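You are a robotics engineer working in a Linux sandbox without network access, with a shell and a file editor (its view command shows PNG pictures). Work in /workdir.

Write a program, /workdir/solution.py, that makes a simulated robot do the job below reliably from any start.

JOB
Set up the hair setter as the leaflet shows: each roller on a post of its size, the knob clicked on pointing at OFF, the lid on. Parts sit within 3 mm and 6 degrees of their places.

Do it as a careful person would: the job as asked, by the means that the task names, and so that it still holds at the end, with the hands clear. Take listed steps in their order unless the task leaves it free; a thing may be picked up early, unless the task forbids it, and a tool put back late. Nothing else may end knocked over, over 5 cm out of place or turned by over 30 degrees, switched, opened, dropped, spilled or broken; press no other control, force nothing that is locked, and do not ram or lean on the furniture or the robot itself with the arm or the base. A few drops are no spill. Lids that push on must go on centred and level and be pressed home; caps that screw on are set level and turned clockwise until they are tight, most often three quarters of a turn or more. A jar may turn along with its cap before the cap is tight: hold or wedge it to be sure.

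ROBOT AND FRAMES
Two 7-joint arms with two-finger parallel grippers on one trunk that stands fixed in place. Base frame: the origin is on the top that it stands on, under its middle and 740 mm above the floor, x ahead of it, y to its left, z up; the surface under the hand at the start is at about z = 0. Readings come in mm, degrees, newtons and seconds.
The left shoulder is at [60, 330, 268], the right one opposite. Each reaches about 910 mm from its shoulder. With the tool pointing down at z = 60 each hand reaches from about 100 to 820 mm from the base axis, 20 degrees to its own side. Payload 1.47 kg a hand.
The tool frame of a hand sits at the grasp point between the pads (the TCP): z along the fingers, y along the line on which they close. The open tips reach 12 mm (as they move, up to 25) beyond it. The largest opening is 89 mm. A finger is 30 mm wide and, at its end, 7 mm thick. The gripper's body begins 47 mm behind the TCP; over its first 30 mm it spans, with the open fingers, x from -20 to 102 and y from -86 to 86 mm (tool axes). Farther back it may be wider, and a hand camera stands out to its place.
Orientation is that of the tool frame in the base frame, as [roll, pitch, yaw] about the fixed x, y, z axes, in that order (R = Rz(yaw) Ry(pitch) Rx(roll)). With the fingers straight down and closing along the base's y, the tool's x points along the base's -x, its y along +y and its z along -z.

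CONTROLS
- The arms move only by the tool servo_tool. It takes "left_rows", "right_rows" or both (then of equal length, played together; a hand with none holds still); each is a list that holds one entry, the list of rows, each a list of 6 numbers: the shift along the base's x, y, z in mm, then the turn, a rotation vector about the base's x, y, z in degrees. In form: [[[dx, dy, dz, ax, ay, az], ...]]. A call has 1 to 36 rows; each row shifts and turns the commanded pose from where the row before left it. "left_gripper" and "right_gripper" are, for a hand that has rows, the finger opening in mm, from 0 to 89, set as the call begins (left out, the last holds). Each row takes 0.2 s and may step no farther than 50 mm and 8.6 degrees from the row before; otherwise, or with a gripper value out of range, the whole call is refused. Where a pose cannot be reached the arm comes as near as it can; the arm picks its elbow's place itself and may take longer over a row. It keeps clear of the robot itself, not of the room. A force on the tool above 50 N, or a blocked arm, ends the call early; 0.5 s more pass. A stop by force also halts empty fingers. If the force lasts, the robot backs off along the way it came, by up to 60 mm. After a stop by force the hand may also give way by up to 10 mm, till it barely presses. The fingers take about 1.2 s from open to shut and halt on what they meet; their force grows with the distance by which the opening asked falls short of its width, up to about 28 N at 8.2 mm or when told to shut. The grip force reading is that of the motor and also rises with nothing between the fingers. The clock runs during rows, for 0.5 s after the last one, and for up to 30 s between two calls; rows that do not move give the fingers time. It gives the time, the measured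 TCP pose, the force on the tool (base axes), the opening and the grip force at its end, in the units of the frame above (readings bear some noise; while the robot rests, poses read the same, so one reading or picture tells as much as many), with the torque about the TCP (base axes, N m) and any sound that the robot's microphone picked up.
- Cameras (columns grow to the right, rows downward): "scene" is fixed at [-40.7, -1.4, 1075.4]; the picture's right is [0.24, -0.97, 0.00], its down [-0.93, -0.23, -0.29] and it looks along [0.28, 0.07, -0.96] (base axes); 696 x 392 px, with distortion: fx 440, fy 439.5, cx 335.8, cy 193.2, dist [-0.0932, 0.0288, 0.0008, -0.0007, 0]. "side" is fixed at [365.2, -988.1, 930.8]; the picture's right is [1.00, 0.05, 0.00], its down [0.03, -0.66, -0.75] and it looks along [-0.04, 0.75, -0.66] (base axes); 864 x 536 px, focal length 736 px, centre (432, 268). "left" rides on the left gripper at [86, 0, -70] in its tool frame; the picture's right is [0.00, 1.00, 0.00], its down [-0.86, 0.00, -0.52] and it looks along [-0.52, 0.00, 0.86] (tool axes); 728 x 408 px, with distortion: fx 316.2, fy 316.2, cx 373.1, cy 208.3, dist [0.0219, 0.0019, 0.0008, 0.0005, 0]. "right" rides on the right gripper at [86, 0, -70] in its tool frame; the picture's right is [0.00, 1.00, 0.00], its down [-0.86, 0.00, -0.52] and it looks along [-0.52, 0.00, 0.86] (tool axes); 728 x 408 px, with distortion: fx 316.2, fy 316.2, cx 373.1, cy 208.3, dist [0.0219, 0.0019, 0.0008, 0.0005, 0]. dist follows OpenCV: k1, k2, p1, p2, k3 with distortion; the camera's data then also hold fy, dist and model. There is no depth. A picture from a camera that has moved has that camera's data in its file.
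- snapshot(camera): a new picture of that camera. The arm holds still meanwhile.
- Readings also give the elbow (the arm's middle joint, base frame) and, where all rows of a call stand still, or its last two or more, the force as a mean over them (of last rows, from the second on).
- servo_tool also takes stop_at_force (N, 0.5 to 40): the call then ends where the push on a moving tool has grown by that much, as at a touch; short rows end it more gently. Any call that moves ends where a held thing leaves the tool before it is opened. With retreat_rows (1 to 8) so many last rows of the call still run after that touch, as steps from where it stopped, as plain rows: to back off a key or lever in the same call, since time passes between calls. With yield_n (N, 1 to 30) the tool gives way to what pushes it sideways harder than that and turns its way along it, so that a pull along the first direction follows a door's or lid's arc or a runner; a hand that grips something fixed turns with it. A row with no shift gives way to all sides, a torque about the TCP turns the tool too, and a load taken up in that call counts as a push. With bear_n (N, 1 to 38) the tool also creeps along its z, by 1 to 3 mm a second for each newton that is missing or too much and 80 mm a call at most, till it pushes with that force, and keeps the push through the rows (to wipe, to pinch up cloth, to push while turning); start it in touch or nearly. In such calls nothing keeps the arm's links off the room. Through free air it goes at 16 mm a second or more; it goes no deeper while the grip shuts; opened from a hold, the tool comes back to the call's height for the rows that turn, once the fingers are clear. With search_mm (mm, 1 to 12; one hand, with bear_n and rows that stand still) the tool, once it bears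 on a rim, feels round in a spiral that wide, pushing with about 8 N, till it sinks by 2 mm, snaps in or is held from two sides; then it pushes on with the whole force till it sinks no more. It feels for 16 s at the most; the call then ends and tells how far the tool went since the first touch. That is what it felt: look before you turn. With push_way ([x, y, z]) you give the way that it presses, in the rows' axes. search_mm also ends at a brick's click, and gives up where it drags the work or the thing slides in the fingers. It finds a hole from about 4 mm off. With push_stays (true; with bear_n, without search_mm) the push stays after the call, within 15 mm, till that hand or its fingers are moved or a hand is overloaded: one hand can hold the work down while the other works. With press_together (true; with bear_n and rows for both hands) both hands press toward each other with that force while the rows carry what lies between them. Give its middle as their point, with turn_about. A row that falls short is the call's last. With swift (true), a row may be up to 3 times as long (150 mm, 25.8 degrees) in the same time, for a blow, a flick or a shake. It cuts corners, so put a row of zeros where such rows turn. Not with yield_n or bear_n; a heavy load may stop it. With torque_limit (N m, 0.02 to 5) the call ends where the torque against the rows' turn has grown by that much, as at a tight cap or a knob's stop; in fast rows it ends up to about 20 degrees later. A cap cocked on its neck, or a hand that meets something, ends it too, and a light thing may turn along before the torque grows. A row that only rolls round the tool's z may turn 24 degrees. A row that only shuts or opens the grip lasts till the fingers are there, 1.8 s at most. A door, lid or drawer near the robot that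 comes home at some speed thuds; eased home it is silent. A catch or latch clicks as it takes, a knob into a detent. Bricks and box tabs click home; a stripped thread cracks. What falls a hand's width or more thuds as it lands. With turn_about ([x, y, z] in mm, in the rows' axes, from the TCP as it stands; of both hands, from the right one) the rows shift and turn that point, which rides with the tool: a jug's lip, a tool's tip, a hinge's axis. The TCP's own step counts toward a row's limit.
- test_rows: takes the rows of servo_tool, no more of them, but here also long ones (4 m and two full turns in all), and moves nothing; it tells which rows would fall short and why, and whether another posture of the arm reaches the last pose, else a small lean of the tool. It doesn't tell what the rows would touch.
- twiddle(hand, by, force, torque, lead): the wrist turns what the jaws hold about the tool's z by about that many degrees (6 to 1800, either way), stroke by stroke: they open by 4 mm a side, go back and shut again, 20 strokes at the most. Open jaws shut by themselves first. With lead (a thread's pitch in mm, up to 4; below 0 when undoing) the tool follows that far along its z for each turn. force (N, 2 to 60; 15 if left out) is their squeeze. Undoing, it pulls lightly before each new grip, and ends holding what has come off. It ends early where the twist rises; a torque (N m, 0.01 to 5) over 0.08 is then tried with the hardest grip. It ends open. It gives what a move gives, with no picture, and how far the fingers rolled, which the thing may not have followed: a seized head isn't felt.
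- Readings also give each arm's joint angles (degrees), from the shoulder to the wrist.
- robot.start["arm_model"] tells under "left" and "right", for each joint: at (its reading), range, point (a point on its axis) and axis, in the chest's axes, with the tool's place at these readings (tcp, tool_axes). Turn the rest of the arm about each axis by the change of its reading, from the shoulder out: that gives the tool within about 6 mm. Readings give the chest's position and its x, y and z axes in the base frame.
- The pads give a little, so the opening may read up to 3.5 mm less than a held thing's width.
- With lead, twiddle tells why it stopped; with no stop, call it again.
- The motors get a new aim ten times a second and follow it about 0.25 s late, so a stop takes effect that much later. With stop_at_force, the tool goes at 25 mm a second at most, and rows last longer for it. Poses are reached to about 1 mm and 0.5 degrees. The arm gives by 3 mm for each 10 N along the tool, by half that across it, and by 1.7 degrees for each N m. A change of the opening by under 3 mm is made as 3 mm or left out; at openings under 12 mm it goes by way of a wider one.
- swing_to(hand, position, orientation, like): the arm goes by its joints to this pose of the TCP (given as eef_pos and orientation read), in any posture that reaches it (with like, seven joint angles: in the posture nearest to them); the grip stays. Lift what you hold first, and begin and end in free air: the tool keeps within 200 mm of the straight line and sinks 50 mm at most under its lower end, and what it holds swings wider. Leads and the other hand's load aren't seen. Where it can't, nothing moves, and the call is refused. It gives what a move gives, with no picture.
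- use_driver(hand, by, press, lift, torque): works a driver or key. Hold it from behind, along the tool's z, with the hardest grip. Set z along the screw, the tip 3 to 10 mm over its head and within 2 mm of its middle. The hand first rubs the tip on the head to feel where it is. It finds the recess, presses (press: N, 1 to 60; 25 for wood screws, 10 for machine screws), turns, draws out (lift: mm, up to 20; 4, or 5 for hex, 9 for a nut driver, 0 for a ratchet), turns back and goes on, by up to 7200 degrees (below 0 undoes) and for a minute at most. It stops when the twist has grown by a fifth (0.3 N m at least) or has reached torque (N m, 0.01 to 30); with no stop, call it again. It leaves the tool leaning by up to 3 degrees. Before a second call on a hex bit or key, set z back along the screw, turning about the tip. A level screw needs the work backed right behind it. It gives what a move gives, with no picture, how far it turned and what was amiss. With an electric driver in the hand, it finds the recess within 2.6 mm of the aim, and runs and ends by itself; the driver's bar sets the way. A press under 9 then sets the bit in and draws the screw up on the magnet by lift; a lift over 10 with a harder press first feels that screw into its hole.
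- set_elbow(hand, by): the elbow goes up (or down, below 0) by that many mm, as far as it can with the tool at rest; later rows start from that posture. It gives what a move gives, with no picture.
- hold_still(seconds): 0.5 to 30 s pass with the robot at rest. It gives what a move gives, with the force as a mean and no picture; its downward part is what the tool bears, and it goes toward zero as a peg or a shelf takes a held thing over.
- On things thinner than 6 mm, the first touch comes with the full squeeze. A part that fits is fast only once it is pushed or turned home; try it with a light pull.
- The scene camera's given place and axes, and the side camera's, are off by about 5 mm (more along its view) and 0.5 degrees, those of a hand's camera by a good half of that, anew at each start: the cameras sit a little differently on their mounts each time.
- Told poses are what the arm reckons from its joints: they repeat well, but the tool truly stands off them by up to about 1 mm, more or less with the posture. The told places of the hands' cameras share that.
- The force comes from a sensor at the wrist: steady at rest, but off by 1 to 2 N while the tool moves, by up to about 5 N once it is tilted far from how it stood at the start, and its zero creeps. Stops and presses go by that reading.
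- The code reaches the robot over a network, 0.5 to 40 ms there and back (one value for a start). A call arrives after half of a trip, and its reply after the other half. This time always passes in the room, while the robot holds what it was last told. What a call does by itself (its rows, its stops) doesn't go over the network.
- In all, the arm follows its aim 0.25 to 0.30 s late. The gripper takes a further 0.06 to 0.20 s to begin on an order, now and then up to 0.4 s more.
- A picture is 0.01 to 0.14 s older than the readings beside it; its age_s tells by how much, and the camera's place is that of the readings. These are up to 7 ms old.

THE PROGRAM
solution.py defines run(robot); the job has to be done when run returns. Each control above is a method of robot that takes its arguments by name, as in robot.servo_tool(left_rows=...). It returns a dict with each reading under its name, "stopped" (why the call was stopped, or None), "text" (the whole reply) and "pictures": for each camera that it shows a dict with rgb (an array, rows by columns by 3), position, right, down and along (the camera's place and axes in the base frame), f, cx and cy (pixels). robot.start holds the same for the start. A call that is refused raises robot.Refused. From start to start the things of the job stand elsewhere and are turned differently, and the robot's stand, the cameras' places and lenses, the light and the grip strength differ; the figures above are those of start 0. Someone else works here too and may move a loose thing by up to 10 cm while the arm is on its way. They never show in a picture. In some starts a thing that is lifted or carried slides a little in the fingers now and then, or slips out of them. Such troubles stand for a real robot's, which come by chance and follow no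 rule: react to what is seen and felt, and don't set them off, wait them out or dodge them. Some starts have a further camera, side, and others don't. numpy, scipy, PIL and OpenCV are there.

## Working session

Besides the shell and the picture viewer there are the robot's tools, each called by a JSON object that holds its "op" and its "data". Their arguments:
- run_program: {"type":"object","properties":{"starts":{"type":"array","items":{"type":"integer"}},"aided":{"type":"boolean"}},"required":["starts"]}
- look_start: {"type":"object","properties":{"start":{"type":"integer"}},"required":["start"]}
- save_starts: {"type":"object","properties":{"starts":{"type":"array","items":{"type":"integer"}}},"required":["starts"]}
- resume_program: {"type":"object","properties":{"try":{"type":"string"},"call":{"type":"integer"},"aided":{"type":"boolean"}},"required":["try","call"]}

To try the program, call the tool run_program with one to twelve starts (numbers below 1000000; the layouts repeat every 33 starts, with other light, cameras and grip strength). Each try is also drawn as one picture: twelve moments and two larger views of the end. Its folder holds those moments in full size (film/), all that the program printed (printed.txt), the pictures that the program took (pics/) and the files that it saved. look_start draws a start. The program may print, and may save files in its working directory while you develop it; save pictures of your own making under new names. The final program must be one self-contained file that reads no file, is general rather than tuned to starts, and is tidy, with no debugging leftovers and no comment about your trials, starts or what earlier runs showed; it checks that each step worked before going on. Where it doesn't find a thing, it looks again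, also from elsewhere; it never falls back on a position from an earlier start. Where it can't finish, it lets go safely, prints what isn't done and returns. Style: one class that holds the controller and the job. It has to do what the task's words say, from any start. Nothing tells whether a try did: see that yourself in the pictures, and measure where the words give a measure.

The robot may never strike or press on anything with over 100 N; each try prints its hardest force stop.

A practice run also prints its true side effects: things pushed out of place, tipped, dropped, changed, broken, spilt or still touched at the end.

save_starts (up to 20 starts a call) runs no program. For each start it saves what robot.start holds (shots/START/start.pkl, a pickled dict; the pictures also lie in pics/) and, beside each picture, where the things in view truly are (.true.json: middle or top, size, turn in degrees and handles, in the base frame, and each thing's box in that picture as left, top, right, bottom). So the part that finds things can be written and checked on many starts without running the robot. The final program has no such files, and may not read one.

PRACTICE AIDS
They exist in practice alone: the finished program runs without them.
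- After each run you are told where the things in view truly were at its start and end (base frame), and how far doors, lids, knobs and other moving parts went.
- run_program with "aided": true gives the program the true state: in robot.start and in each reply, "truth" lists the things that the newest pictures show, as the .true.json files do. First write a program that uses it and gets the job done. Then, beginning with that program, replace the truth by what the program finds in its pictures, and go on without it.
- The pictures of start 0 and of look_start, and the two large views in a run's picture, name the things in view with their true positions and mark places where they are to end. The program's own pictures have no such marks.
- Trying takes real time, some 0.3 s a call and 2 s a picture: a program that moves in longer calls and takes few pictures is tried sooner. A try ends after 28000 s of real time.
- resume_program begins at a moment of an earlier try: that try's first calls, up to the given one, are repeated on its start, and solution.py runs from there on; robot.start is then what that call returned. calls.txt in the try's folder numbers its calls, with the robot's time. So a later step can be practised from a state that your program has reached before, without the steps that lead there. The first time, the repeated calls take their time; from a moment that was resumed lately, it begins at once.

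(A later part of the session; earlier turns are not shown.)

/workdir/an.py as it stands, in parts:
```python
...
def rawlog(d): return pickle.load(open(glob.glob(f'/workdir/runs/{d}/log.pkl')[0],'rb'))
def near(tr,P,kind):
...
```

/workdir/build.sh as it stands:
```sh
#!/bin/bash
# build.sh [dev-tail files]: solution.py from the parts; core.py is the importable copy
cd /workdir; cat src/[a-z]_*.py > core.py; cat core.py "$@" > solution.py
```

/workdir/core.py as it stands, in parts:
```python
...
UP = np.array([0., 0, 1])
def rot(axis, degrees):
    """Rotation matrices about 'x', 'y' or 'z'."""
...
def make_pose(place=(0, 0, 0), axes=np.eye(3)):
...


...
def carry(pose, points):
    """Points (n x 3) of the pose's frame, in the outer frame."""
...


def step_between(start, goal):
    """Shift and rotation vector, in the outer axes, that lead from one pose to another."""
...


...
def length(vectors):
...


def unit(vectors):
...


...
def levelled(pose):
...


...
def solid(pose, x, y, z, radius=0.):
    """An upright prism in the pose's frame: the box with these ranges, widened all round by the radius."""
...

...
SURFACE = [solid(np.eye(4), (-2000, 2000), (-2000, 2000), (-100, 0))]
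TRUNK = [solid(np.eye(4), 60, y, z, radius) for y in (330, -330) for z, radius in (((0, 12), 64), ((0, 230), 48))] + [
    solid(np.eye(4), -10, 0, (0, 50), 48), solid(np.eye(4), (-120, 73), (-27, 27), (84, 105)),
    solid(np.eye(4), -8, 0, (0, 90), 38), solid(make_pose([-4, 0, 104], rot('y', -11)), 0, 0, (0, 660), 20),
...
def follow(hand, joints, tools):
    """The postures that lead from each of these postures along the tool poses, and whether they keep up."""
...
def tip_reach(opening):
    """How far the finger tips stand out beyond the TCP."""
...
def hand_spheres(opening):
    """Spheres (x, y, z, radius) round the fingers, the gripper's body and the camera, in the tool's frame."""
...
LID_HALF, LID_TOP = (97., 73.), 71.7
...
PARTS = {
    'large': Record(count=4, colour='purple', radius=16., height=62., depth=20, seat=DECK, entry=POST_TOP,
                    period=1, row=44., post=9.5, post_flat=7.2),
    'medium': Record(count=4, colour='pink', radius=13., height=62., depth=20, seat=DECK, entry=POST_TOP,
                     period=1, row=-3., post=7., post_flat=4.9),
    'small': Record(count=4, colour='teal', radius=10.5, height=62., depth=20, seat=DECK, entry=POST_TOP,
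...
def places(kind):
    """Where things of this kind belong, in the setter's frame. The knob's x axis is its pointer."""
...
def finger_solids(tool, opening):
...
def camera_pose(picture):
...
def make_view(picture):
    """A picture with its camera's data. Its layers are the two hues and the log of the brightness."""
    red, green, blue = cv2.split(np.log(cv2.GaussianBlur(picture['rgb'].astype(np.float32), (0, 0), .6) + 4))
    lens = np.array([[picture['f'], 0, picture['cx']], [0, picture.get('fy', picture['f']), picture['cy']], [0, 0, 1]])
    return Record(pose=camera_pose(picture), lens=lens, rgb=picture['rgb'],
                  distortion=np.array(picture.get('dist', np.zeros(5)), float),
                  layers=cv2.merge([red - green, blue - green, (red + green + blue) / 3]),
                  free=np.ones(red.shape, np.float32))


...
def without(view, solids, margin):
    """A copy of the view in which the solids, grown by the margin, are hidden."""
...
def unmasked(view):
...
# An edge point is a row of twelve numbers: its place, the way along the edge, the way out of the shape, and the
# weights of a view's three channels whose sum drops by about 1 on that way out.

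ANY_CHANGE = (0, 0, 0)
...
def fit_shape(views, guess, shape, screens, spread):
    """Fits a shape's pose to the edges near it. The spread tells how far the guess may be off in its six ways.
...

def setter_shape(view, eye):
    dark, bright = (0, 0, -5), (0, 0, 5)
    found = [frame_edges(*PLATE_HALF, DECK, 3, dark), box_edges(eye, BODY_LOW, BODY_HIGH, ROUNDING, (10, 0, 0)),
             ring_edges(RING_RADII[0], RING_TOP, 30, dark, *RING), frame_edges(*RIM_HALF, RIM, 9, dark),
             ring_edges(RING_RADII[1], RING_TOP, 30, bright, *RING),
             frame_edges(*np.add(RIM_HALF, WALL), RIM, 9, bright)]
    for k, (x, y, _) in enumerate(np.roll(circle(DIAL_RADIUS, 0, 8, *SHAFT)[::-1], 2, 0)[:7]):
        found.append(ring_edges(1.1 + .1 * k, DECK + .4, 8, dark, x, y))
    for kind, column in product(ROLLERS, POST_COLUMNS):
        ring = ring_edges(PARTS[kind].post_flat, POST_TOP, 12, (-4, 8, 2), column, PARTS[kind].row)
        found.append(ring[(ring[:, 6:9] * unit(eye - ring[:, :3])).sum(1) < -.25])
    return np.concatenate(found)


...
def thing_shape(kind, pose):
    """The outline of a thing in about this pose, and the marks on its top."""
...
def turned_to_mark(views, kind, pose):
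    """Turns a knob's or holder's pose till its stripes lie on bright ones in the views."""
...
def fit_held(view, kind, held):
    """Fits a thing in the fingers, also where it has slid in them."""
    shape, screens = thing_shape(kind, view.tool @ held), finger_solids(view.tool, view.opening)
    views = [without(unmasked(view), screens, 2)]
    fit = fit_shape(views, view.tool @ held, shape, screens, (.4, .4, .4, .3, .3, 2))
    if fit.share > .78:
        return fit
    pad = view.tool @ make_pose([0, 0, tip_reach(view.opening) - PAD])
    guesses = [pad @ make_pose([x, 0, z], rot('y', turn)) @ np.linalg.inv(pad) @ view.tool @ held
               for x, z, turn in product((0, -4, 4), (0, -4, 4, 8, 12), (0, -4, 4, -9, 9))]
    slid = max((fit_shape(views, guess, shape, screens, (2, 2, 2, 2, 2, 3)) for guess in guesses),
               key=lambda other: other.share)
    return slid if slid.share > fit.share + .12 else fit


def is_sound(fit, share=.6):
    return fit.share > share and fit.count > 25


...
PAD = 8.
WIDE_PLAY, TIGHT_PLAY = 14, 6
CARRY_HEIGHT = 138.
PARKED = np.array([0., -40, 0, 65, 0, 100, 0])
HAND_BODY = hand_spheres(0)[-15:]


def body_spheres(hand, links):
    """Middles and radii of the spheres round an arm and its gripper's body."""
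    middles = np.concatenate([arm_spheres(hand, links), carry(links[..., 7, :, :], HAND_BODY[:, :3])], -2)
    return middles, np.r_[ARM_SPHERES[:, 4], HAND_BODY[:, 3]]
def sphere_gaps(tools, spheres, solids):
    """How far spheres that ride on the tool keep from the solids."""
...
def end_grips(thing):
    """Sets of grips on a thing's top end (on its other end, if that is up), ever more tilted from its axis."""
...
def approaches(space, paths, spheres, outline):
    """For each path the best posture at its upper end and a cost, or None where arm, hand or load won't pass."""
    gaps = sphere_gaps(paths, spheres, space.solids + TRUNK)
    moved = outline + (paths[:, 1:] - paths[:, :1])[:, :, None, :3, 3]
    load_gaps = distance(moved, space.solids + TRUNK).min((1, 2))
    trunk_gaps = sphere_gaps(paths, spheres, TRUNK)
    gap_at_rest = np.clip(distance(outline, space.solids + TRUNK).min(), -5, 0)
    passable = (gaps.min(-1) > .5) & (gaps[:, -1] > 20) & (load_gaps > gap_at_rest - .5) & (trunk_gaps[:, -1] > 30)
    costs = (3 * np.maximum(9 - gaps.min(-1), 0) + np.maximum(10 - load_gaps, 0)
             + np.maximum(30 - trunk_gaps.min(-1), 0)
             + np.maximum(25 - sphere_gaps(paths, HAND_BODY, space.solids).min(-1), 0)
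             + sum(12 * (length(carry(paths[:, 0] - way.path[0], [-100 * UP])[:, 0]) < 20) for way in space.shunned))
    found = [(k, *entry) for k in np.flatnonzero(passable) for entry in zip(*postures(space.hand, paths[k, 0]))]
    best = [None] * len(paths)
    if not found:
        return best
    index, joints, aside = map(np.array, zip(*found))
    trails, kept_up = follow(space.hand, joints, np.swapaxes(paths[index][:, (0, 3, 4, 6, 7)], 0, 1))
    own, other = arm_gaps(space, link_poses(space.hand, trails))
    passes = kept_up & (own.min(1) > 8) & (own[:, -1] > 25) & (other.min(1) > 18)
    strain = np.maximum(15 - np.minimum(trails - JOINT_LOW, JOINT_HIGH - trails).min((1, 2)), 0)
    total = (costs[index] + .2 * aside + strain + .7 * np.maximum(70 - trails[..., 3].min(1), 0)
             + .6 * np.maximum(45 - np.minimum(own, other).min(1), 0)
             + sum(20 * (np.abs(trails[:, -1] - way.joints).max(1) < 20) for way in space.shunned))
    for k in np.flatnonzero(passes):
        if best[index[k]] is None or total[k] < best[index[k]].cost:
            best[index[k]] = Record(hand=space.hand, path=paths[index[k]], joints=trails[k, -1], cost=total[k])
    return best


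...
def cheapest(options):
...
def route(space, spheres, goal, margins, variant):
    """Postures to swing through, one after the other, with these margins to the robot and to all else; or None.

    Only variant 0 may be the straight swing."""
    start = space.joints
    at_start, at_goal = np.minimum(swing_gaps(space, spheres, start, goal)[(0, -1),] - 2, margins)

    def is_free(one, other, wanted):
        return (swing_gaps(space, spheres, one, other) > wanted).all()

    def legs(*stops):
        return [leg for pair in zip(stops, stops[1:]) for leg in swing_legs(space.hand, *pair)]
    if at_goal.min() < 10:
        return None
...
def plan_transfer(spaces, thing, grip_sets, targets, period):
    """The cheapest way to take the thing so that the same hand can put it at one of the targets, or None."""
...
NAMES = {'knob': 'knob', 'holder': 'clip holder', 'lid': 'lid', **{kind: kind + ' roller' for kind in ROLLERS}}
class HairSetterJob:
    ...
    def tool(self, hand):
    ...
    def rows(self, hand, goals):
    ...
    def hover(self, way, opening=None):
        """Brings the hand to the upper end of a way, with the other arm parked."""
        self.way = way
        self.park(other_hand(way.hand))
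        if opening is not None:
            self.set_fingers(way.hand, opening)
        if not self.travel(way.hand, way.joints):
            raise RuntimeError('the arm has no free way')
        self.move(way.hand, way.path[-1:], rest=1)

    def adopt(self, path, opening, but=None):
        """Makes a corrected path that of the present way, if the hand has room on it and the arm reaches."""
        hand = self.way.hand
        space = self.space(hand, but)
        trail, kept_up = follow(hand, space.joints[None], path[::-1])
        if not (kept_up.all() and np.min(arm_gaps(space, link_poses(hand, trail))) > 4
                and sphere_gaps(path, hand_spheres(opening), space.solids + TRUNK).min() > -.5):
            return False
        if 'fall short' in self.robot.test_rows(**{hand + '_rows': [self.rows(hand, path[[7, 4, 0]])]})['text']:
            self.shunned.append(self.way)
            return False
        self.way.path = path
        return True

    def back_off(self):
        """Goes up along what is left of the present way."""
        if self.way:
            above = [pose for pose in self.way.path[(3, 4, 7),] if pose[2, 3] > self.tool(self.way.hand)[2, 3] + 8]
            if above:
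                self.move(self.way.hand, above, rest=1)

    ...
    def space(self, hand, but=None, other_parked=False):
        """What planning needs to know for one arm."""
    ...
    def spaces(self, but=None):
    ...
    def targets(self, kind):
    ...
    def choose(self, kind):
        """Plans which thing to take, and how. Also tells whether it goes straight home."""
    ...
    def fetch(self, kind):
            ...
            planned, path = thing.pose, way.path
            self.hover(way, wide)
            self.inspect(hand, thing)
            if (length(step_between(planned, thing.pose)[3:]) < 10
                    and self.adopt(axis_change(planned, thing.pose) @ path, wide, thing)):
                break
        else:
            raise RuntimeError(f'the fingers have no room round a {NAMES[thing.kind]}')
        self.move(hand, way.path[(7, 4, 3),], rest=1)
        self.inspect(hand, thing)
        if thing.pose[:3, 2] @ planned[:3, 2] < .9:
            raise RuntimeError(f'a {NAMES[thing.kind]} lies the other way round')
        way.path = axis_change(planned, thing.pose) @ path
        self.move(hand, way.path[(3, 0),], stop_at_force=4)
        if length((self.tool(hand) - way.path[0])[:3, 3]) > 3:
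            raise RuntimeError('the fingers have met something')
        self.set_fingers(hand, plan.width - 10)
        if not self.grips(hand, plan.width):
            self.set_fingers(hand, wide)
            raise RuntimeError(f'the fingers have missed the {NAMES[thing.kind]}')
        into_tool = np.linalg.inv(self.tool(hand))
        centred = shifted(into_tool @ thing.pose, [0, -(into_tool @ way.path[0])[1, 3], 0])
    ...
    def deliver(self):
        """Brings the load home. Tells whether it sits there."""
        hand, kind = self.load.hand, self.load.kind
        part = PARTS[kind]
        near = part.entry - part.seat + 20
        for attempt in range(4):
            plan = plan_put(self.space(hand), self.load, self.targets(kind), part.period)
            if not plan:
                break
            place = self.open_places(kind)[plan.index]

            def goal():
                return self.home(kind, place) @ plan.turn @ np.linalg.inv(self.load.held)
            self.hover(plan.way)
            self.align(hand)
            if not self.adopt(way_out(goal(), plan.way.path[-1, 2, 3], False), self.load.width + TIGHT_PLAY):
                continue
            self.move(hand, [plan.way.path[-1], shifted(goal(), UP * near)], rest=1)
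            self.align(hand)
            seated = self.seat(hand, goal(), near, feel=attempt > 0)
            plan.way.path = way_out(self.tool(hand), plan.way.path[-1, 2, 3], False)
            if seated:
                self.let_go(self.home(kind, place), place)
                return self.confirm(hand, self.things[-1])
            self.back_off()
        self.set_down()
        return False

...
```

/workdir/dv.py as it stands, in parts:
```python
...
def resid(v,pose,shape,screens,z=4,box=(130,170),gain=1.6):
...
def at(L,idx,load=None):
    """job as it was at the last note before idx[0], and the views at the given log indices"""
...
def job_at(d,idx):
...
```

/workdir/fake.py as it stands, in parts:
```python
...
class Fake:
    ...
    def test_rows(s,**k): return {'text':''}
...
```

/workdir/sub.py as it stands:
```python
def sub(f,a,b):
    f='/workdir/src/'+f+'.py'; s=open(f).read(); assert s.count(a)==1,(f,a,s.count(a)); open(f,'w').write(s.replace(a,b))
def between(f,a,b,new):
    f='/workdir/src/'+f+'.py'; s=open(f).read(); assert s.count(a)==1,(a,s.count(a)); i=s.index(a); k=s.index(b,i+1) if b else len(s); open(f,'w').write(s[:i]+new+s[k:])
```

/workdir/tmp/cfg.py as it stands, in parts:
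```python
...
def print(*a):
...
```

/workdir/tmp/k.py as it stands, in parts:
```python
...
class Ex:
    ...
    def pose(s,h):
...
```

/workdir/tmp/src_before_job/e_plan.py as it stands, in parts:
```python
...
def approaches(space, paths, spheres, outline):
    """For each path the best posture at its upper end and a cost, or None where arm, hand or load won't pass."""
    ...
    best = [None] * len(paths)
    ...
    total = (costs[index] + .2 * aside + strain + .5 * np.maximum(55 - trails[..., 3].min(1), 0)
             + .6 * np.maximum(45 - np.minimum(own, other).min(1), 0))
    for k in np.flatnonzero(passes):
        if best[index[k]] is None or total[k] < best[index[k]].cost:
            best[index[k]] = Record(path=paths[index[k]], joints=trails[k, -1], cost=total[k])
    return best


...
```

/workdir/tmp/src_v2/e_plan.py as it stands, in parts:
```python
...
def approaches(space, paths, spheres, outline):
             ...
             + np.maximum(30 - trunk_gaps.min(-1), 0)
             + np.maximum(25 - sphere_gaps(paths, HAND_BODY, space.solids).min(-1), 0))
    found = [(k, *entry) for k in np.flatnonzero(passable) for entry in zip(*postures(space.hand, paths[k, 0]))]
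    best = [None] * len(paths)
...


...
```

```bash
cd /workdir; cat > tmp/e8.py <<'E'
import sys,re,glob; sys.path.insert(0,'/workdir')
from an import *
for K in ('knob','holder'):
  for p in sorted(glob.glob('runs/01[59]*/log.pkl')):
    d=p.split('/')[1]; L=rawlog(d); tr=[]; S=None; line=''; kind=None
    for i,(n,a,v,_) in enumerate(L):
        tr=v.get('truth',tr)
        if n=='note' and a['tag']=='fit':
            w=a['where']
            if w=='fit_setter': S=a['pose']
            if w=='inspect' and a['main']: kind=a['kind']
            if w=='inspect' and L[i-1][0]=='snapshot': kind=a['kind']
            if kind==K and (w=='inspect' and L[i-1][0]=='snapshot' or w=='align'):
                e=near(tr,a['pose'],K); line+=f' {w[0]}{e[5] if e is not None else None}'
            if w=='confirm' and a['kind']==K:
                off=step_between(levelled(S@places(K)[0]),a['pose']); print(d,K,i,line,'| conf err',near(tr,a['pose'],K)[5],'off',off.round(1)); line=''
E
python tmp/e8.py
```

```text
015_start22 knob 514  i-0.5 i-0.3 a1.0 a1.1 | conf err 0.1 off [ 0.   0.7  1.  -0.1  0.1 -1.8]
015_start22 knob 522  | conf err 1.3 off [ 0.3  0.8  1.1 -0.2 -0.  -1. ]
019_start103 knob 866  i1.1 i1.5 a0.4 a-0.4 | conf err 0.7 off [-0.4 -0.1  0.6 -0.1  0.2 -1.2]
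019_start103 knob 874  | conf err 0.9 off [-1.  -0.1  1.2  0.2 -0.1 -1. ]
019_start149 knob 542  i1.0 i1.0 a-1.1 a-1.5 | conf err 0.1 off [0.6 0.4 2.4 0.  0.2 2. ]
019_start149 knob 550  | conf err 0.3 off [ 0.6  0.7  1.2 -0.2 -0.2  2.2]
019_start150 knob 507  i-0.3 i-1.1 a-1.6 a0.2 | conf err -1.0 off [-0.1  0.   0.7 -0.1 -0.  -1.6]
019_start150 knob 515  | conf err -1.2 off [ 0.   0.8  1.3  0.3  0.1 -1.8]
019_start151 knob 515  i-0.7 i0.7 i0.5 a0.3 a-0.2 | conf err 0.7 off [-0.2 -0.8 -0.2 -0.   0.1  0.1]
019_start153 knob 511  i0.5 i0.9 a0.3 a0.3 | conf err 0.3 off [ 0.   0.  -0.3  0.2  0.2  3.7]
019_start153 knob 540  i-1.9 i-3.2 a-1.4 a-2.0 | conf err -2.2 off [ 1.2 -0.3  1.3  0.  -0.   0.1]
019_start153 knob 548  | conf err -1.5 off [ 1.1 -0.5  0.5  0.1 -0.2  0.7]
019_start155 knob 497  i0.8 i1.8 a1.7 a1.4 | conf err 1.7 off [ 1.   0.4  2.6  0.1 -0.2 -0. ]
019_start155 knob 505  | conf err 1.1 off [ 0.9  0.5  1.7 -0.1 -0.3 -0.6]
019_start156 knob 511  i-0.3 i-1.3 a-0.5 a-0.6 | conf err -0.5 off [ 0.6  0.5  3.1 -0.   0.   0.2]
019_start156 knob 519  | conf err 0.1 off [ 0.5  0.9  1.4  0.3 -0.   0.8]
019_start157 knob 546  i2.3 i1.5 a0.9 a0.8 a0.8 i-2.1 i-2.6 a-1.7 a-1.3 | conf err -1.0 off [-0.1 -0.2  0.6 -0.3 -0.2  0.3]
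019_start157 knob 554  | conf err -0.6 off [-0.1 -0.5  0.8 -0.2  0.2  0.7]
019_start158 knob 627  i-1.3 i0.6 i0.7 a1.0 a0.5 | conf err -0.1 off [ 0.6 -0.4  0.4 -0.1 -0.1 -0. ]
019_start158 knob 635  | conf err -0.4 off [ 0.3 -0.2 -0.2 -0.1 -0.3 -0.3]
019_start159 knob 635  i1.0 i1.1 a1.3 a1.2 | conf err 0.1 off [ 0.8  0.6  1.7 -0.  -0.  -1.3]
019_start159 knob 643  | conf err 1.8 off [ 1.3  0.8  1.6 -0.4 -0.1  0.4]
019_start160 knob 595  i-0.3 i-1.7 i-2.3 a-1.1 a-1.3 | conf err -0.3 off [ 0.   0.3 -0.5  0.2  0.2  1. ]
019_start160 knob 603  | conf err -0.5 off [-0.2  0.3 -0.2  0.1  0.4  0.8]
019_start162 knob 484  i1.9 i1.2 a1.0 a0.9 | conf err 0.2 off [ 0.   0.4  0.4  0.1  0.1 -0.6]
019_start162 knob 492  | conf err 0.8 off [ 0.   0.6  0.4  0.3  0.2 -0. ]
015_start22 holder 557  i1.0 i2.0 a1.6 a1.6 | conf err 1.0 off [ 1.3  0.3 -1.   0.  -0.4 -1. ]
019_start103 holder 906  i-1.0 i-2.0 a-2.0 a-2.0 | conf err -2.1 off [ 0.   0.1  0.   0.5 -0.3  0. ]
019_start149 holder 585  i0.0 i-1.0 a-0.2 a-0.7 | conf err 0.1 off [-0.3 -0.3  0.6  0.1 -0.   0. ]
019_start150 holder 549  i-0.0 i1.0 a0.6 a0.6 | conf err -0.4 off [ 0.1 -0.1 -0.1 -0.2  0.3 -1. ]
019_start151 holder 544  i-1.0 i2.0 a1.5 a1.5 | conf err -0.6 off [ 0.2  1.2 -0.5  0.2  0.3 -2. ]
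019_start153 holder 581  i-2.0 i-0.0 a0.7 a0.3 | conf err 0.8 off [ 0.7 -0.3  0.  -0.5 -0.1  0. ]
019_start155 holder 541  i-1.0 i0.0 a0.7 a0.7 | conf err -2.2 off [ 0.6  0.5 -0.4 -0.3 -0.1 -2. ]
019_start156 holder 556  i0.0 i-2.0 a-2.3 a-1.8 | conf err 0.2 off [ 0.3 -0.2 -0.4  0.  -0.3  2. ]
019_start157 holder 587  i-1.0 i-3.0 a-7.3 a-7.3 | conf err -0.3 off [ 1.1 -0.6 -0.3 -0.3  0.   7. ]
019_start158 holder 668  i-0.0 i-1.0 a-5.2 a-5.2 | conf err -1.1 off [ 0.3 -0.5 -0.7  0.3 -0.2  4. ]
019_start159 holder 677  i-1.0 i-0.0 a0.2 a0.3 | conf err 0.3 off [ 0.4  0.8 -0.7  0.1  0.1 -0. ]
019_start160 holder 640  i-1.0 i-0.0 i2.0 a1.6 a1.6 | conf err -0.3 off [ 0.4  0.6 -0.  -0.   0.1 -2. ]
019_start162 holder 524  i-2.0 i-3.0 a-3.3 a-2.8 | conf err -1.1 off [ 0.3  0.7 -0.7  0.1  0.   2. ]
```

```bash
cd /workdir; python an.py 019_start157 490 520; cat > tmp/e9.py <<'E'
import sys,re,glob; sys.path.insert(0,'/workdir')
from an import *
K='holder'
for p in sorted(glob.glob('runs/01[59]*/log.pkl')):
    d=p.split('/')[1]; L=rawlog(d); tr=[]; kind=None; line=''
    for i,(n,a,v,_) in enumerate(L):
        tr=v.get('truth',tr)
        if n=='note' and a['tag']=='fit':
            w=a['where']
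            if w=='inspect' and L[i-1][0]=='snapshot': kind=a['kind']
            if kind==K and w=='align':
                j,(view,)=at(L,[i-1]); view=without(unmasked(view),finger_solids(view.tool,view.opening),2)
                line+=f"  {near(tr,a['pose'],K)[5]} -> {near(tr,turned_to_mark([view],K,a['pose']),K)[5]}"
    print(d,line)
E
python tmp/e9.py
```

```text
490 servo r 366.1  [183.6, -273.6, 200.0] 29.9  
491 swing r 368.9  [266.9, 139.9, 200.4] 29.9  
492 servo r 370.7  [266.2, 141.2, 200.2] 29.9  
493 snapshot
494     align None 0.97 29 [ 52.3 136.8 169.1   4.9  -0.3  89.9]
495     fit_setter None 0.96 260 [ 0.8 -0.7 -0.7 -0.2 -0.1 -0.1]
497 servo r 373.1  [270.4, 139.8, 102.7] 29.9  
498 snapshot
499     align None 0.83 25 [ 58.  133.7  71.9   0.1  -0.   89.8]
500     fit_setter None 0.87 140 [ 0.  -0.3 -0.6 -0.3 -0.2 -0.2]
501 servo r 375.0 {'stop_at_force': 5} [269.0, 139.6, 86.1] 29.9  ): the force on the tool changed by as much as 
502 servo r 375.9 {'stop_at_force': 9, 'yield_n': 2} [269.0, 139.5, 85.7] 29.9  ): the force on the tool changed by as much as 
503 servo r 377.6  [269.4, 139.3, 200.9] 29.9  
504 swing r 378.4  [269.3, 139.4, 199.8] 29.9  
505 servo r 379.4  [269.8, 140.3, 199.8] 29.9  
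506 snapshot
507     align None 1.00 28 [ 57.3 134.  170.5   4.    0.2  89.8]
508     fit_setter None 0.94 198 [ 0.6 -0.5 -0.8 -0.1 -0.1 -0.1]
509 swing r 382.5  [333.5, 315.5, 199.5] 29.9  
510 servo r 383.6  [332.9, 316.0, 201.0] 29.9  
512 servo r 385.1  [333.7, 315.4, 63.0] 29.9  
513 servo r 387.4 {'stop_at_force': 3} [333.1, 315.9, 29.2] 29.9  ): the force on the tool changed by as much as 
514 servo r 388.6 {'right_gripper': 36.0} [333.1, 315.9, 29.1] 35.5  
515 servo r 390.5  [333.5, 314.8, 199.9] 35.5  
517 swing r 393.7  [542.5, -72.2, 605.1] 35.5  
518 swing r 396.3  [233.1, -330.1, 789.4] 35.5  
519 servo l 398.4 {'left_gripper': 44.0} [232.3, 330.6, 790.5] 44.0  
015_start22   1.6 -> 0.6  1.6 -> 1.6
019_start103   -2.0 -> -2.0  -2.0 -> -2.0
019_start149   -0.2 -> -2.2  -0.7 -> -2.7
019_start150   0.6 -> 1.6  0.6 -> 0.6
019_start151   1.5 -> -56.5  1.5 -> -16.5
019_start153   0.7 -> 0.7  0.3 -> 0.3
019_start155   0.7 -> 1.7  0.7 -> 1.7
019_start156   -2.3 -> -1.3  -1.8 -> -0.8
019_start157   -7.3 -> -1.3  -7.3 -> -1.3
019_start158   -5.2 -> -1.2  -5.2 -> -0.2
019_start159   0.2 -> 0.2  0.3 -> -0.7
019_start160   1.6 -> -106.4  1.6 -> -103.4
019_start162   -3.3 -> -4.3  -2.8 -> -2.8
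```

```bash
cd /workdir; python tl.py 019_start157 knob 480 545; python trouble.py 019_start157; cat > tmp/e10.py <<'E'
import sys; sys.path.insert(0,'/workdir')
from an import *
L=rawlog('019_start157'); ims=[]
for i in (493,498,506):
    j,(v,)=at(L,[i]); P=L[i+1][1]['pose']; ims.append(resid(unmasked(v),P,thing_shape('knob',P),finger_solids(v.tool,v.opening),z=3,box=(170,170)))
cv2.imwrite('tmp/o.png',np.hstack(ims))
E
python tmp/e10.py
```

```text
481    inspect 1.00 61 [ 179.5 -281.1    9. ] lean 0 to 49 true [179.0, -281.0, 9.0] tilt 0 yaw 6.0
486    inspect 1.00 85 [ 179.6 -279.9    9. ] lean 0 to -149 true [179.0, -281.0, 9.0] tilt 0 yaw 6.0
489 r 20.0 29.9 [ 185.  -272.5   33. ] z [-0.29 -0.41 -0.87] [-0. -0.  1.] true [179.0, -281.0, 9.0] tilt 0 yaw 6.0
494    align 0.97 29 [269.4 138.5 178.1] lean 4 to -49 true [273.0, 133.0, 176.0] tilt 0 yaw 82.0
499    align 0.83 25 [274.7 136.   80.9] lean 0 to -49 true [279.0, 130.0, 80.0] tilt 4 yaw 82.0
501 r ): the force on the to 29.9 [269.  139.6  86.1] z [ 0.37 -0.43 -0.83] [-0. -1.  1.] true [278.0, 130.0, 64.0] tilt 3 yaw 82.0
502 r ): the force on the to 29.9 [269.  139.5  85.7] z [ 0.37 -0.43 -0.83] [ 0. -0.  0.] true [277.0, 130.0, 63.0] tilt 1 yaw 82.0
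507    align 1.00 28 [274.3 135.9 179.5] lean 4 to -42 true [278.0, 131.0, 179.0] tilt 1 yaw 82.0
513 r ): the force on the to 29.9 [333.1 315.9  29.2] z [ 0.51  0.33 -0.79] [ 1. -0.  0.] true [345.0, 323.0, 9.0] tilt 0 yaw 164.0
514 r 36.0 35.5 [333.1 315.9  29.1] z [ 0.51  0.33 -0.79] [ 1. -0.  0.] true [345.0, 323.0, 9.0] tilt 0 yaw 164.0
523    inspect 0.94 80 [346.8 322.4   9. ] lean 0 to 173 true [345.0, 323.0, 9.0] tilt 0 yaw 164.0
527    inspect 0.99 84 [346.4 322.7   9. ] lean 0 to -171 true [345.0, 323.0, 9.0] tilt 0 yaw 164.0
529 l 20.0 29.6 [346.5 322.9  30. ] z [ 0.01  0.   -1.  ] [-0. -1.  0.] true [345.0, 323.0, 9.0] tilt 0 yaw 164.0
534    align 1.00 52 [274.5 136.2 179.2] lean 0 to 80 true [274.0, 137.0, 179.0] tilt 0 yaw 86.0
539    align 1.00 52 [273.4 133.7  82.1] lean 0 to 125 true [273.0, 134.0, 82.0] tilt 0 yaw 84.0
541 l : the force on the too 29.6 [274.  133.8  73.8] z [ 0. -0. -1.] [ 0. -0.  0.] true [273.0, 135.0, 53.0] tilt 0 yaw 84.0
542 l 36.0 35.5 [273.8 133.9  73.7] z [ 0. -0. -1.] [ 0. -0.  0.] true [273.0, 135.0, 53.0] tilt 0 yaw 84.0
```

View /workdir/tmp/o.png

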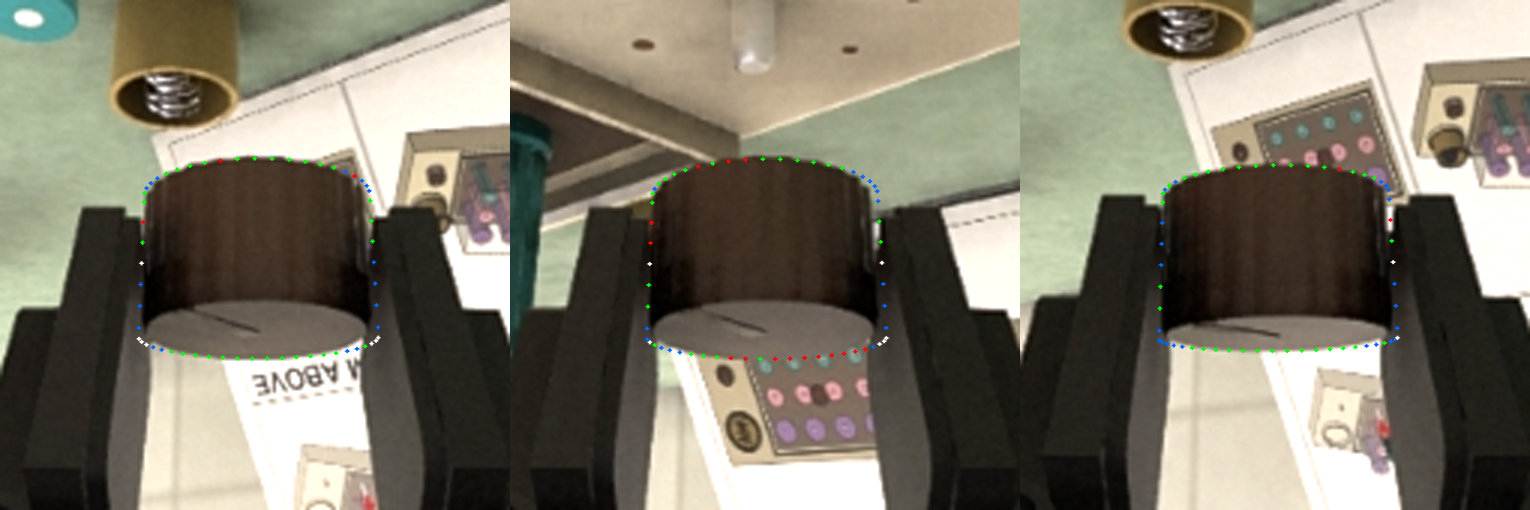

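```bash
cd /workdir; cat > tmp/ed.py <<'E'
import sys; sys.path.insert(0,'/workdir')
from sub import *
between('a_geom','TRUNK = [solid(np.eye(4), 60, y','    solid(np.eye(4), -10, 0','''COLUMNS = [solid(np.eye(4), 60, y, z, radius) for y in (330, -330) for z, radius in (((0, 12), 64), ((0, 230), 48))]
TRUNK = COLUMNS + [
''')
sub('e_plan','''             + np.maximum(30 - trunk_gaps.min(-1), 0)
''','''             + np.maximum(30 - trunk_gaps.min(-1), 0)
             + 4 * np.maximum(35 - sphere_gaps(paths[:, 0], spheres[:-len(HAND_BODY)], COLUMNS), 0)
''')
between('d_fit','''    if fit.share > .78:
        return fit
    pad''','def is_sound','''    if fit.share < .78:
        pad = view.tool @ make_pose([0, 0, tip_reach(view.opening) - PAD])
        guesses = [pad @ make_pose([x, 0, z], rot('y', turn)) @ np.linalg.inv(pad) @ view.tool @ held
                   for x, z, turn in product((0, -4, 4), (0, -4, 4, 8, 12), (0, -4, 4, -9, 9))]
        slid = max((fit_shape(views, guess, shape, screens, (2, 2, 2, 2, 2, 3)) for guess in guesses),
                   key=lambda other: other.share)
        fit = slid if slid.share > fit.share + .12 else fit
    if kind == 'holder':
        turned = turned_to_mark(views, kind, fit.pose)
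        fit.pose = turned if length(step_between(fit.pose, turned)) < 9 else fit.pose
    return fit


''')
E
python tmp/ed.py; ./build.sh rec.py dbg_tail.py; awk 'length>120{print FILENAME": "FNR": "$0}' src/*.py; python - <<'E'
import ast,re
s=open('/workdir/core.py').read(); t=ast.parse(s)
names=[n.name for n in ast.walk(t) if isinstance(n,(ast.FunctionDef,ast.ClassDef))]+[x.id for n in t.body if isinstance(n,ast.Assign) for tg in n.targets for x in ast.walk(tg) if isinstance(x,ast.Name)]
print([n for n in names if len(re.findall(r'\b'+n+r'\b',s))<2])
for f in ast.walk(t):
    if isinstance(f,ast.FunctionDef):
        st={x.id for x in ast.walk(f) if isinstance(x,ast.Name) and isinstance(x.ctx,ast.Store)}|{a.arg for a in f.args.args}
        ld={x.id for x in ast.walk(f) if isinstance(x,ast.Name) and isinstance(x.ctx,ast.Load)}
        if st-ld-{'_','self'}: print(f.name,st-ld)
kw={k.arg for n in ast.walk(t) if isinstance(n,ast.Call) and getattr(n.func,'id','')=='Record' for k in n.keywords if k.arg}
at={n.attr for n in ast.walk(t) if isinstance(n,ast.Attribute) and isinstance(n.ctx,ast.Load)}
print(kw-at)
E
cat > tmp/d7.py <<'E'
import sys,time; sys.path.insert(0,'/workdir')
from dv import *
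j=job_at('019_start103',310); j.shunned=[]
for _ in range(6):
    t=time.time(); p,direct=j.choose('medium'); T=p.way.path[0]
    print(round(time.time()-t),direct,p.thing.pose[:2,3],p.way.hand,p.opening,round(p.cost),T[:3,2],48+sphere_gaps(T,hand_spheres(p.opening)[:-15],COLUMNS)); j.shunned.append(p.way)
E
OMP_NUM_THREADS=1 python tmp/d7.py
```

```text
src/d_fit.py: 183:             outline = np.concatenate([box[on_table | (box[:, 2] > LID_TOP - 3)], foot[foot[:, 6:8] @ unit(eye[:2]) > .3],
src/f_job.py: 405:         plan = cheapest(plan_transfer(self.spaces(thing), thing, end_grips(thing), self.targets(kind), PARTS[kind].period)
src/f_job.py: 582:             print(f'Not done: {count} x {NAMES[kind]} not in place.' if count else 'Not done: the knob has not clicked.')
['__init__']
setter_shape {'view', '_'}
{'rgb'}
1 True [112.82 258.29] left 40.0 129 [-0.25  0.43 -0.87] 74.23109568466278
2 True [112.82 258.29] left 40.0 149 [-0.25  0.43 -0.87] 74.23109568466278
2 True [112.82 258.29] right 40.0 158 [-0.35  0.61 -0.71] 75.41215744218772
2 True [112.82 258.29] left 40.0 166 [-0.25  0.43 -0.87] 74.23109568466278
2 True [112.82 258.29] right 40.0 170 [-0.48  0.13 -0.87] 62.38383650243867
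2 True [112.82 258.29] left 40.0 182 [-0.35  0.61 -0.71] 75.41215744218772
```

```bash
cd /workdir; cat > tmp/ed.py <<'E'
import sys; sys.path.insert(0,'/workdir')
from sub import *
sub('c_vision','''    return Record(pose=camera_pose(picture), lens=lens, rgb=picture['rgb'],
                  distortion=np.array(picture.get('dist', np.zeros(5)), float),
''','''    return Record(pose=camera_pose(picture), lens=lens, distortion=np.array(picture.get('dist', np.zeros(5)), float),
''')
sub('d_fit','def setter_shape(view, eye):\n','def setter_shape(_, eye):\n    """The edges of the setter\'s body, plate, rim, ring, dial dots and post tops."""\n')
sub('d_fit','''            outline = np.concatenate([box[on_table | (box[:, 2] > LID_TOP - 3)], foot[foot[:, 6:8] @ unit(eye[:2]) > .3],
''','''            outline = np.concatenate([box[on_table | (box[:, 2] > LID_TOP - 3)],
                                      foot[foot[:, 6:8] @ unit(eye[:2]) > .3],
''')
sub('d_fit','''# weights of a view's three channels whose sum drops by about 1 on that way out.
''','''# weights of a view's three channels whose sum drops by about 1 on that way out. A shape is a function that gives
# edge points, in its own frame, for a view and for the place of that view's eye.
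''')
sub('f_job','''        plan = cheapest(plan_transfer(self.spaces(thing), thing, end_grips(thing), self.targets(kind), PARTS[kind].period)
                        for thing in standing)
''','''        plan = cheapest(plan_transfer(self.spaces(thing), thing, end_grips(thing), self.targets(kind),
                                      PARTS[kind].period) for thing in standing)
''')
sub('f_job','''            print(f'Not done: {count} x {NAMES[kind]} not in place.' if count else 'Not done: the knob has not clicked.')
''','''            print('Not done:', f'{count} x {NAMES[kind]} not in place.' if count else 'the knob has not clicked.')
''')
sub('e_plan','CARRY_HEIGHT = 138.\n','CARRY_HEIGHT = 138.\n')
sub('e_plan','''HAND_BODY = hand_spheres(0)[-15:]
''','''HAND_BODY = hand_spheres(0)[-15:]

# A path is eight tool poses that lead up from a goal; these of them are stations. A way is a path with the hand that
# is to follow it and the arm's posture at its top. A space is what one arm has to keep clear of.
GOAL, NEAR, CORNER, TOP = 0, 3, 4, 7
''')
sub('e_plan','paths[index][:, (0, 3, 4, 6, 7)]','paths[index][:, [GOAL, NEAR, CORNER, TOP - 1, TOP]]')
sub('e_plan','''    trails, kept_up = follow(space.hand, joints, np.swapaxes(paths[index][:, [GOAL, NEAR, CORNER, TOP - 1, TOP]], 0, 1))
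''','''    stations = paths[index][:, [GOAL, NEAR, CORNER, TOP - 1, TOP]]
    trails, kept_up = follow(space.hand, joints, np.swapaxes(stations, 0, 1))
''')
sub('e_plan','[(0, -1),]','[[0, -1]]')
import re
for f in ('e_plan','f_job'):
    p=f'/workdir/src/{f}.py'; s=open(p).read()
    for a,b in (('path[[7, 4, 0]]','path[[TOP, CORNER, GOAL]]'),('path[(3, 4, 7),]','path[[NEAR, CORNER, TOP]]'),('path[(7, 4, 3),]','path[[TOP, CORNER, NEAR]]'),('path[(3, 0),]','path[[NEAR, GOAL]]'),
        ('path[0]','path[GOAL]'),('path[3]','path[NEAR]'),('path[2]','path[NEAR - 1]'),('path[-1:]','path[[TOP]]'),('path[-1]','path[TOP]'),('path[-1, ','path[TOP, '),('paths[:, 0]','paths[:, GOAL]'),('paths[k, 0]','paths[k, GOAL]'),('gaps[:, -1]','gaps[:, TOP]')):
        s=s.replace(a,b)
    open(p,'w').write(s)
sub('f_job','''        if 'fall short' in self.robot.test_rows(**{hand + '_rows': [self.rows(hand, path[[TOP, CORNER, GOAL]])]})['text']:
''','''        verdict = self.robot.test_rows(**{hand + '_rows': [self.rows(hand, path[[TOP, CORNER, GOAL]])]})
        if 'fall short' in verdict['text']:
''')
sub('f_job','''            above = [pose for pose in self.way.path[[NEAR, CORNER, TOP]] if pose[2, 3] > self.tool(self.way.hand)[2, 3] + 8]
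''','''            height = self.tool(self.way.hand)[2, 3]
            above = [pose for pose in self.way.path[[NEAR, CORNER, TOP]] if pose[2, 3] > height + 8]
''')
E
python tmp/ed.py; cat >> dv.py <<'E'
_mv=core.make_view
def make_view(p):
    v=_mv(p); v.rgb=p['rgb']; return v
core.make_view=make_view
E
./build.sh rec.py dbg_tail.py; awk 'length>120{print FILENAME": "FNR": "$0}' src/*.py; cat rec.py; OMP_NUM_THREADS=1 python fake.py 4
```

```text
src/e_plan.py: 93:              + sum(12 * (length(carry(paths[:, GOAL] - way.path[GOAL], [-100 * UP])[:, 0]) < 20) for way in space.shunned))


import pickle as _pk, time as _tm
class Rec:
    def __init__(s,r):
        s._r=r; s.Refused=r.Refused; s.start=r.start; s.log=[('start',{},s._slim(r.start),0)]; s.t0=_tm.time(); s.truth=r.start.get('truth')
    def _slim(s,v):
        v=dict(v); v['pictures']={k:{a:(cv2.imencode('.png',b)[1] if a=='rgb' else b) for a,b in p.items()} for k,p in v.get('pictures',{}).items() if k!='side'}
        return v
    def __getattr__(s,n):
        def f(**kw):
            try: v=getattr(s._r,n)(**kw)
            except s.Refused as e:
                s.log.append((n,kw,{'refused':str(e)},_tm.time()-s.t0)); raise
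            s.truth=v.get('truth',s.truth)
            s.log.append((n,kw,s._slim(v),_tm.time()-s.t0)); return v
        return f
    def note(s,tag,**kw): s.log.append(('note',dict(kw,tag=tag),{},_tm.time()-s.t0))
    def save(s): _pk.dump(s.log,open('log.pkl','wb'))
4 cpu 21 swings 47 85s l l l l15 l l r l30 l l r l l l l r 
```

```bash
cd /workdir; cat > tmp/ed.py <<'E'
import sys; sys.path.insert(0,'/workdir')
from sub import *
sub('e_plan','''space.solids).min(-1), 0)
             + sum(12 * (length(carry(paths[:, GOAL] - way.path[GOAL], [-100 * UP])[:, 0]) < 20) for way in space.shunned))
''','''space.solids).min(-1), 0))
''')
sub('e_plan','''             + .6 * np.maximum(45 - np.minimum(own, other).min(1), 0)
             + sum(20 * (np.abs(trails[:, -1] - way.joints).max(1) < 20) for way in space.shunned))
''','''             + .6 * np.maximum(45 - np.minimum(own, other).min(1), 0))
    for way in space.shunned:
        total += 12 * (length(carry(paths[index, GOAL] - way.path[GOAL], [-100 * UP])[:, 0]) < 20)
        total += 20 * (np.abs(trails[:, -1] - way.joints).max(1) < 20)
''')
sub('e_plan','''A space is what one arm has to keep clear of.
''','''A space is what one arm has to keep clear of, and the ways that it
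# shuns because they have just failed.
''')
E
python tmp/ed.py; ./build.sh rec.py dbg_tail.py; awk 'length>120{print FILENAME": "FNR": "$0}' src/*.py; OMP_NUM_THREADS=1 python tmp/d7.py | head -3; df -h /workdir | tail -1
```

```text
2 True [112.82 258.29] left 40.0 129 [-0.25  0.43 -0.87] 74.23109568466278
2 True [112.82 258.29] left 40.0 149 [-0.25  0.43 -0.87] 74.23109568466278
2 True [112.82 258.29] right 40.0 158 [-0.35  0.61 -0.71] 75.41215744218772
/dev/vda        252G  6.7G   75G   9% /
```

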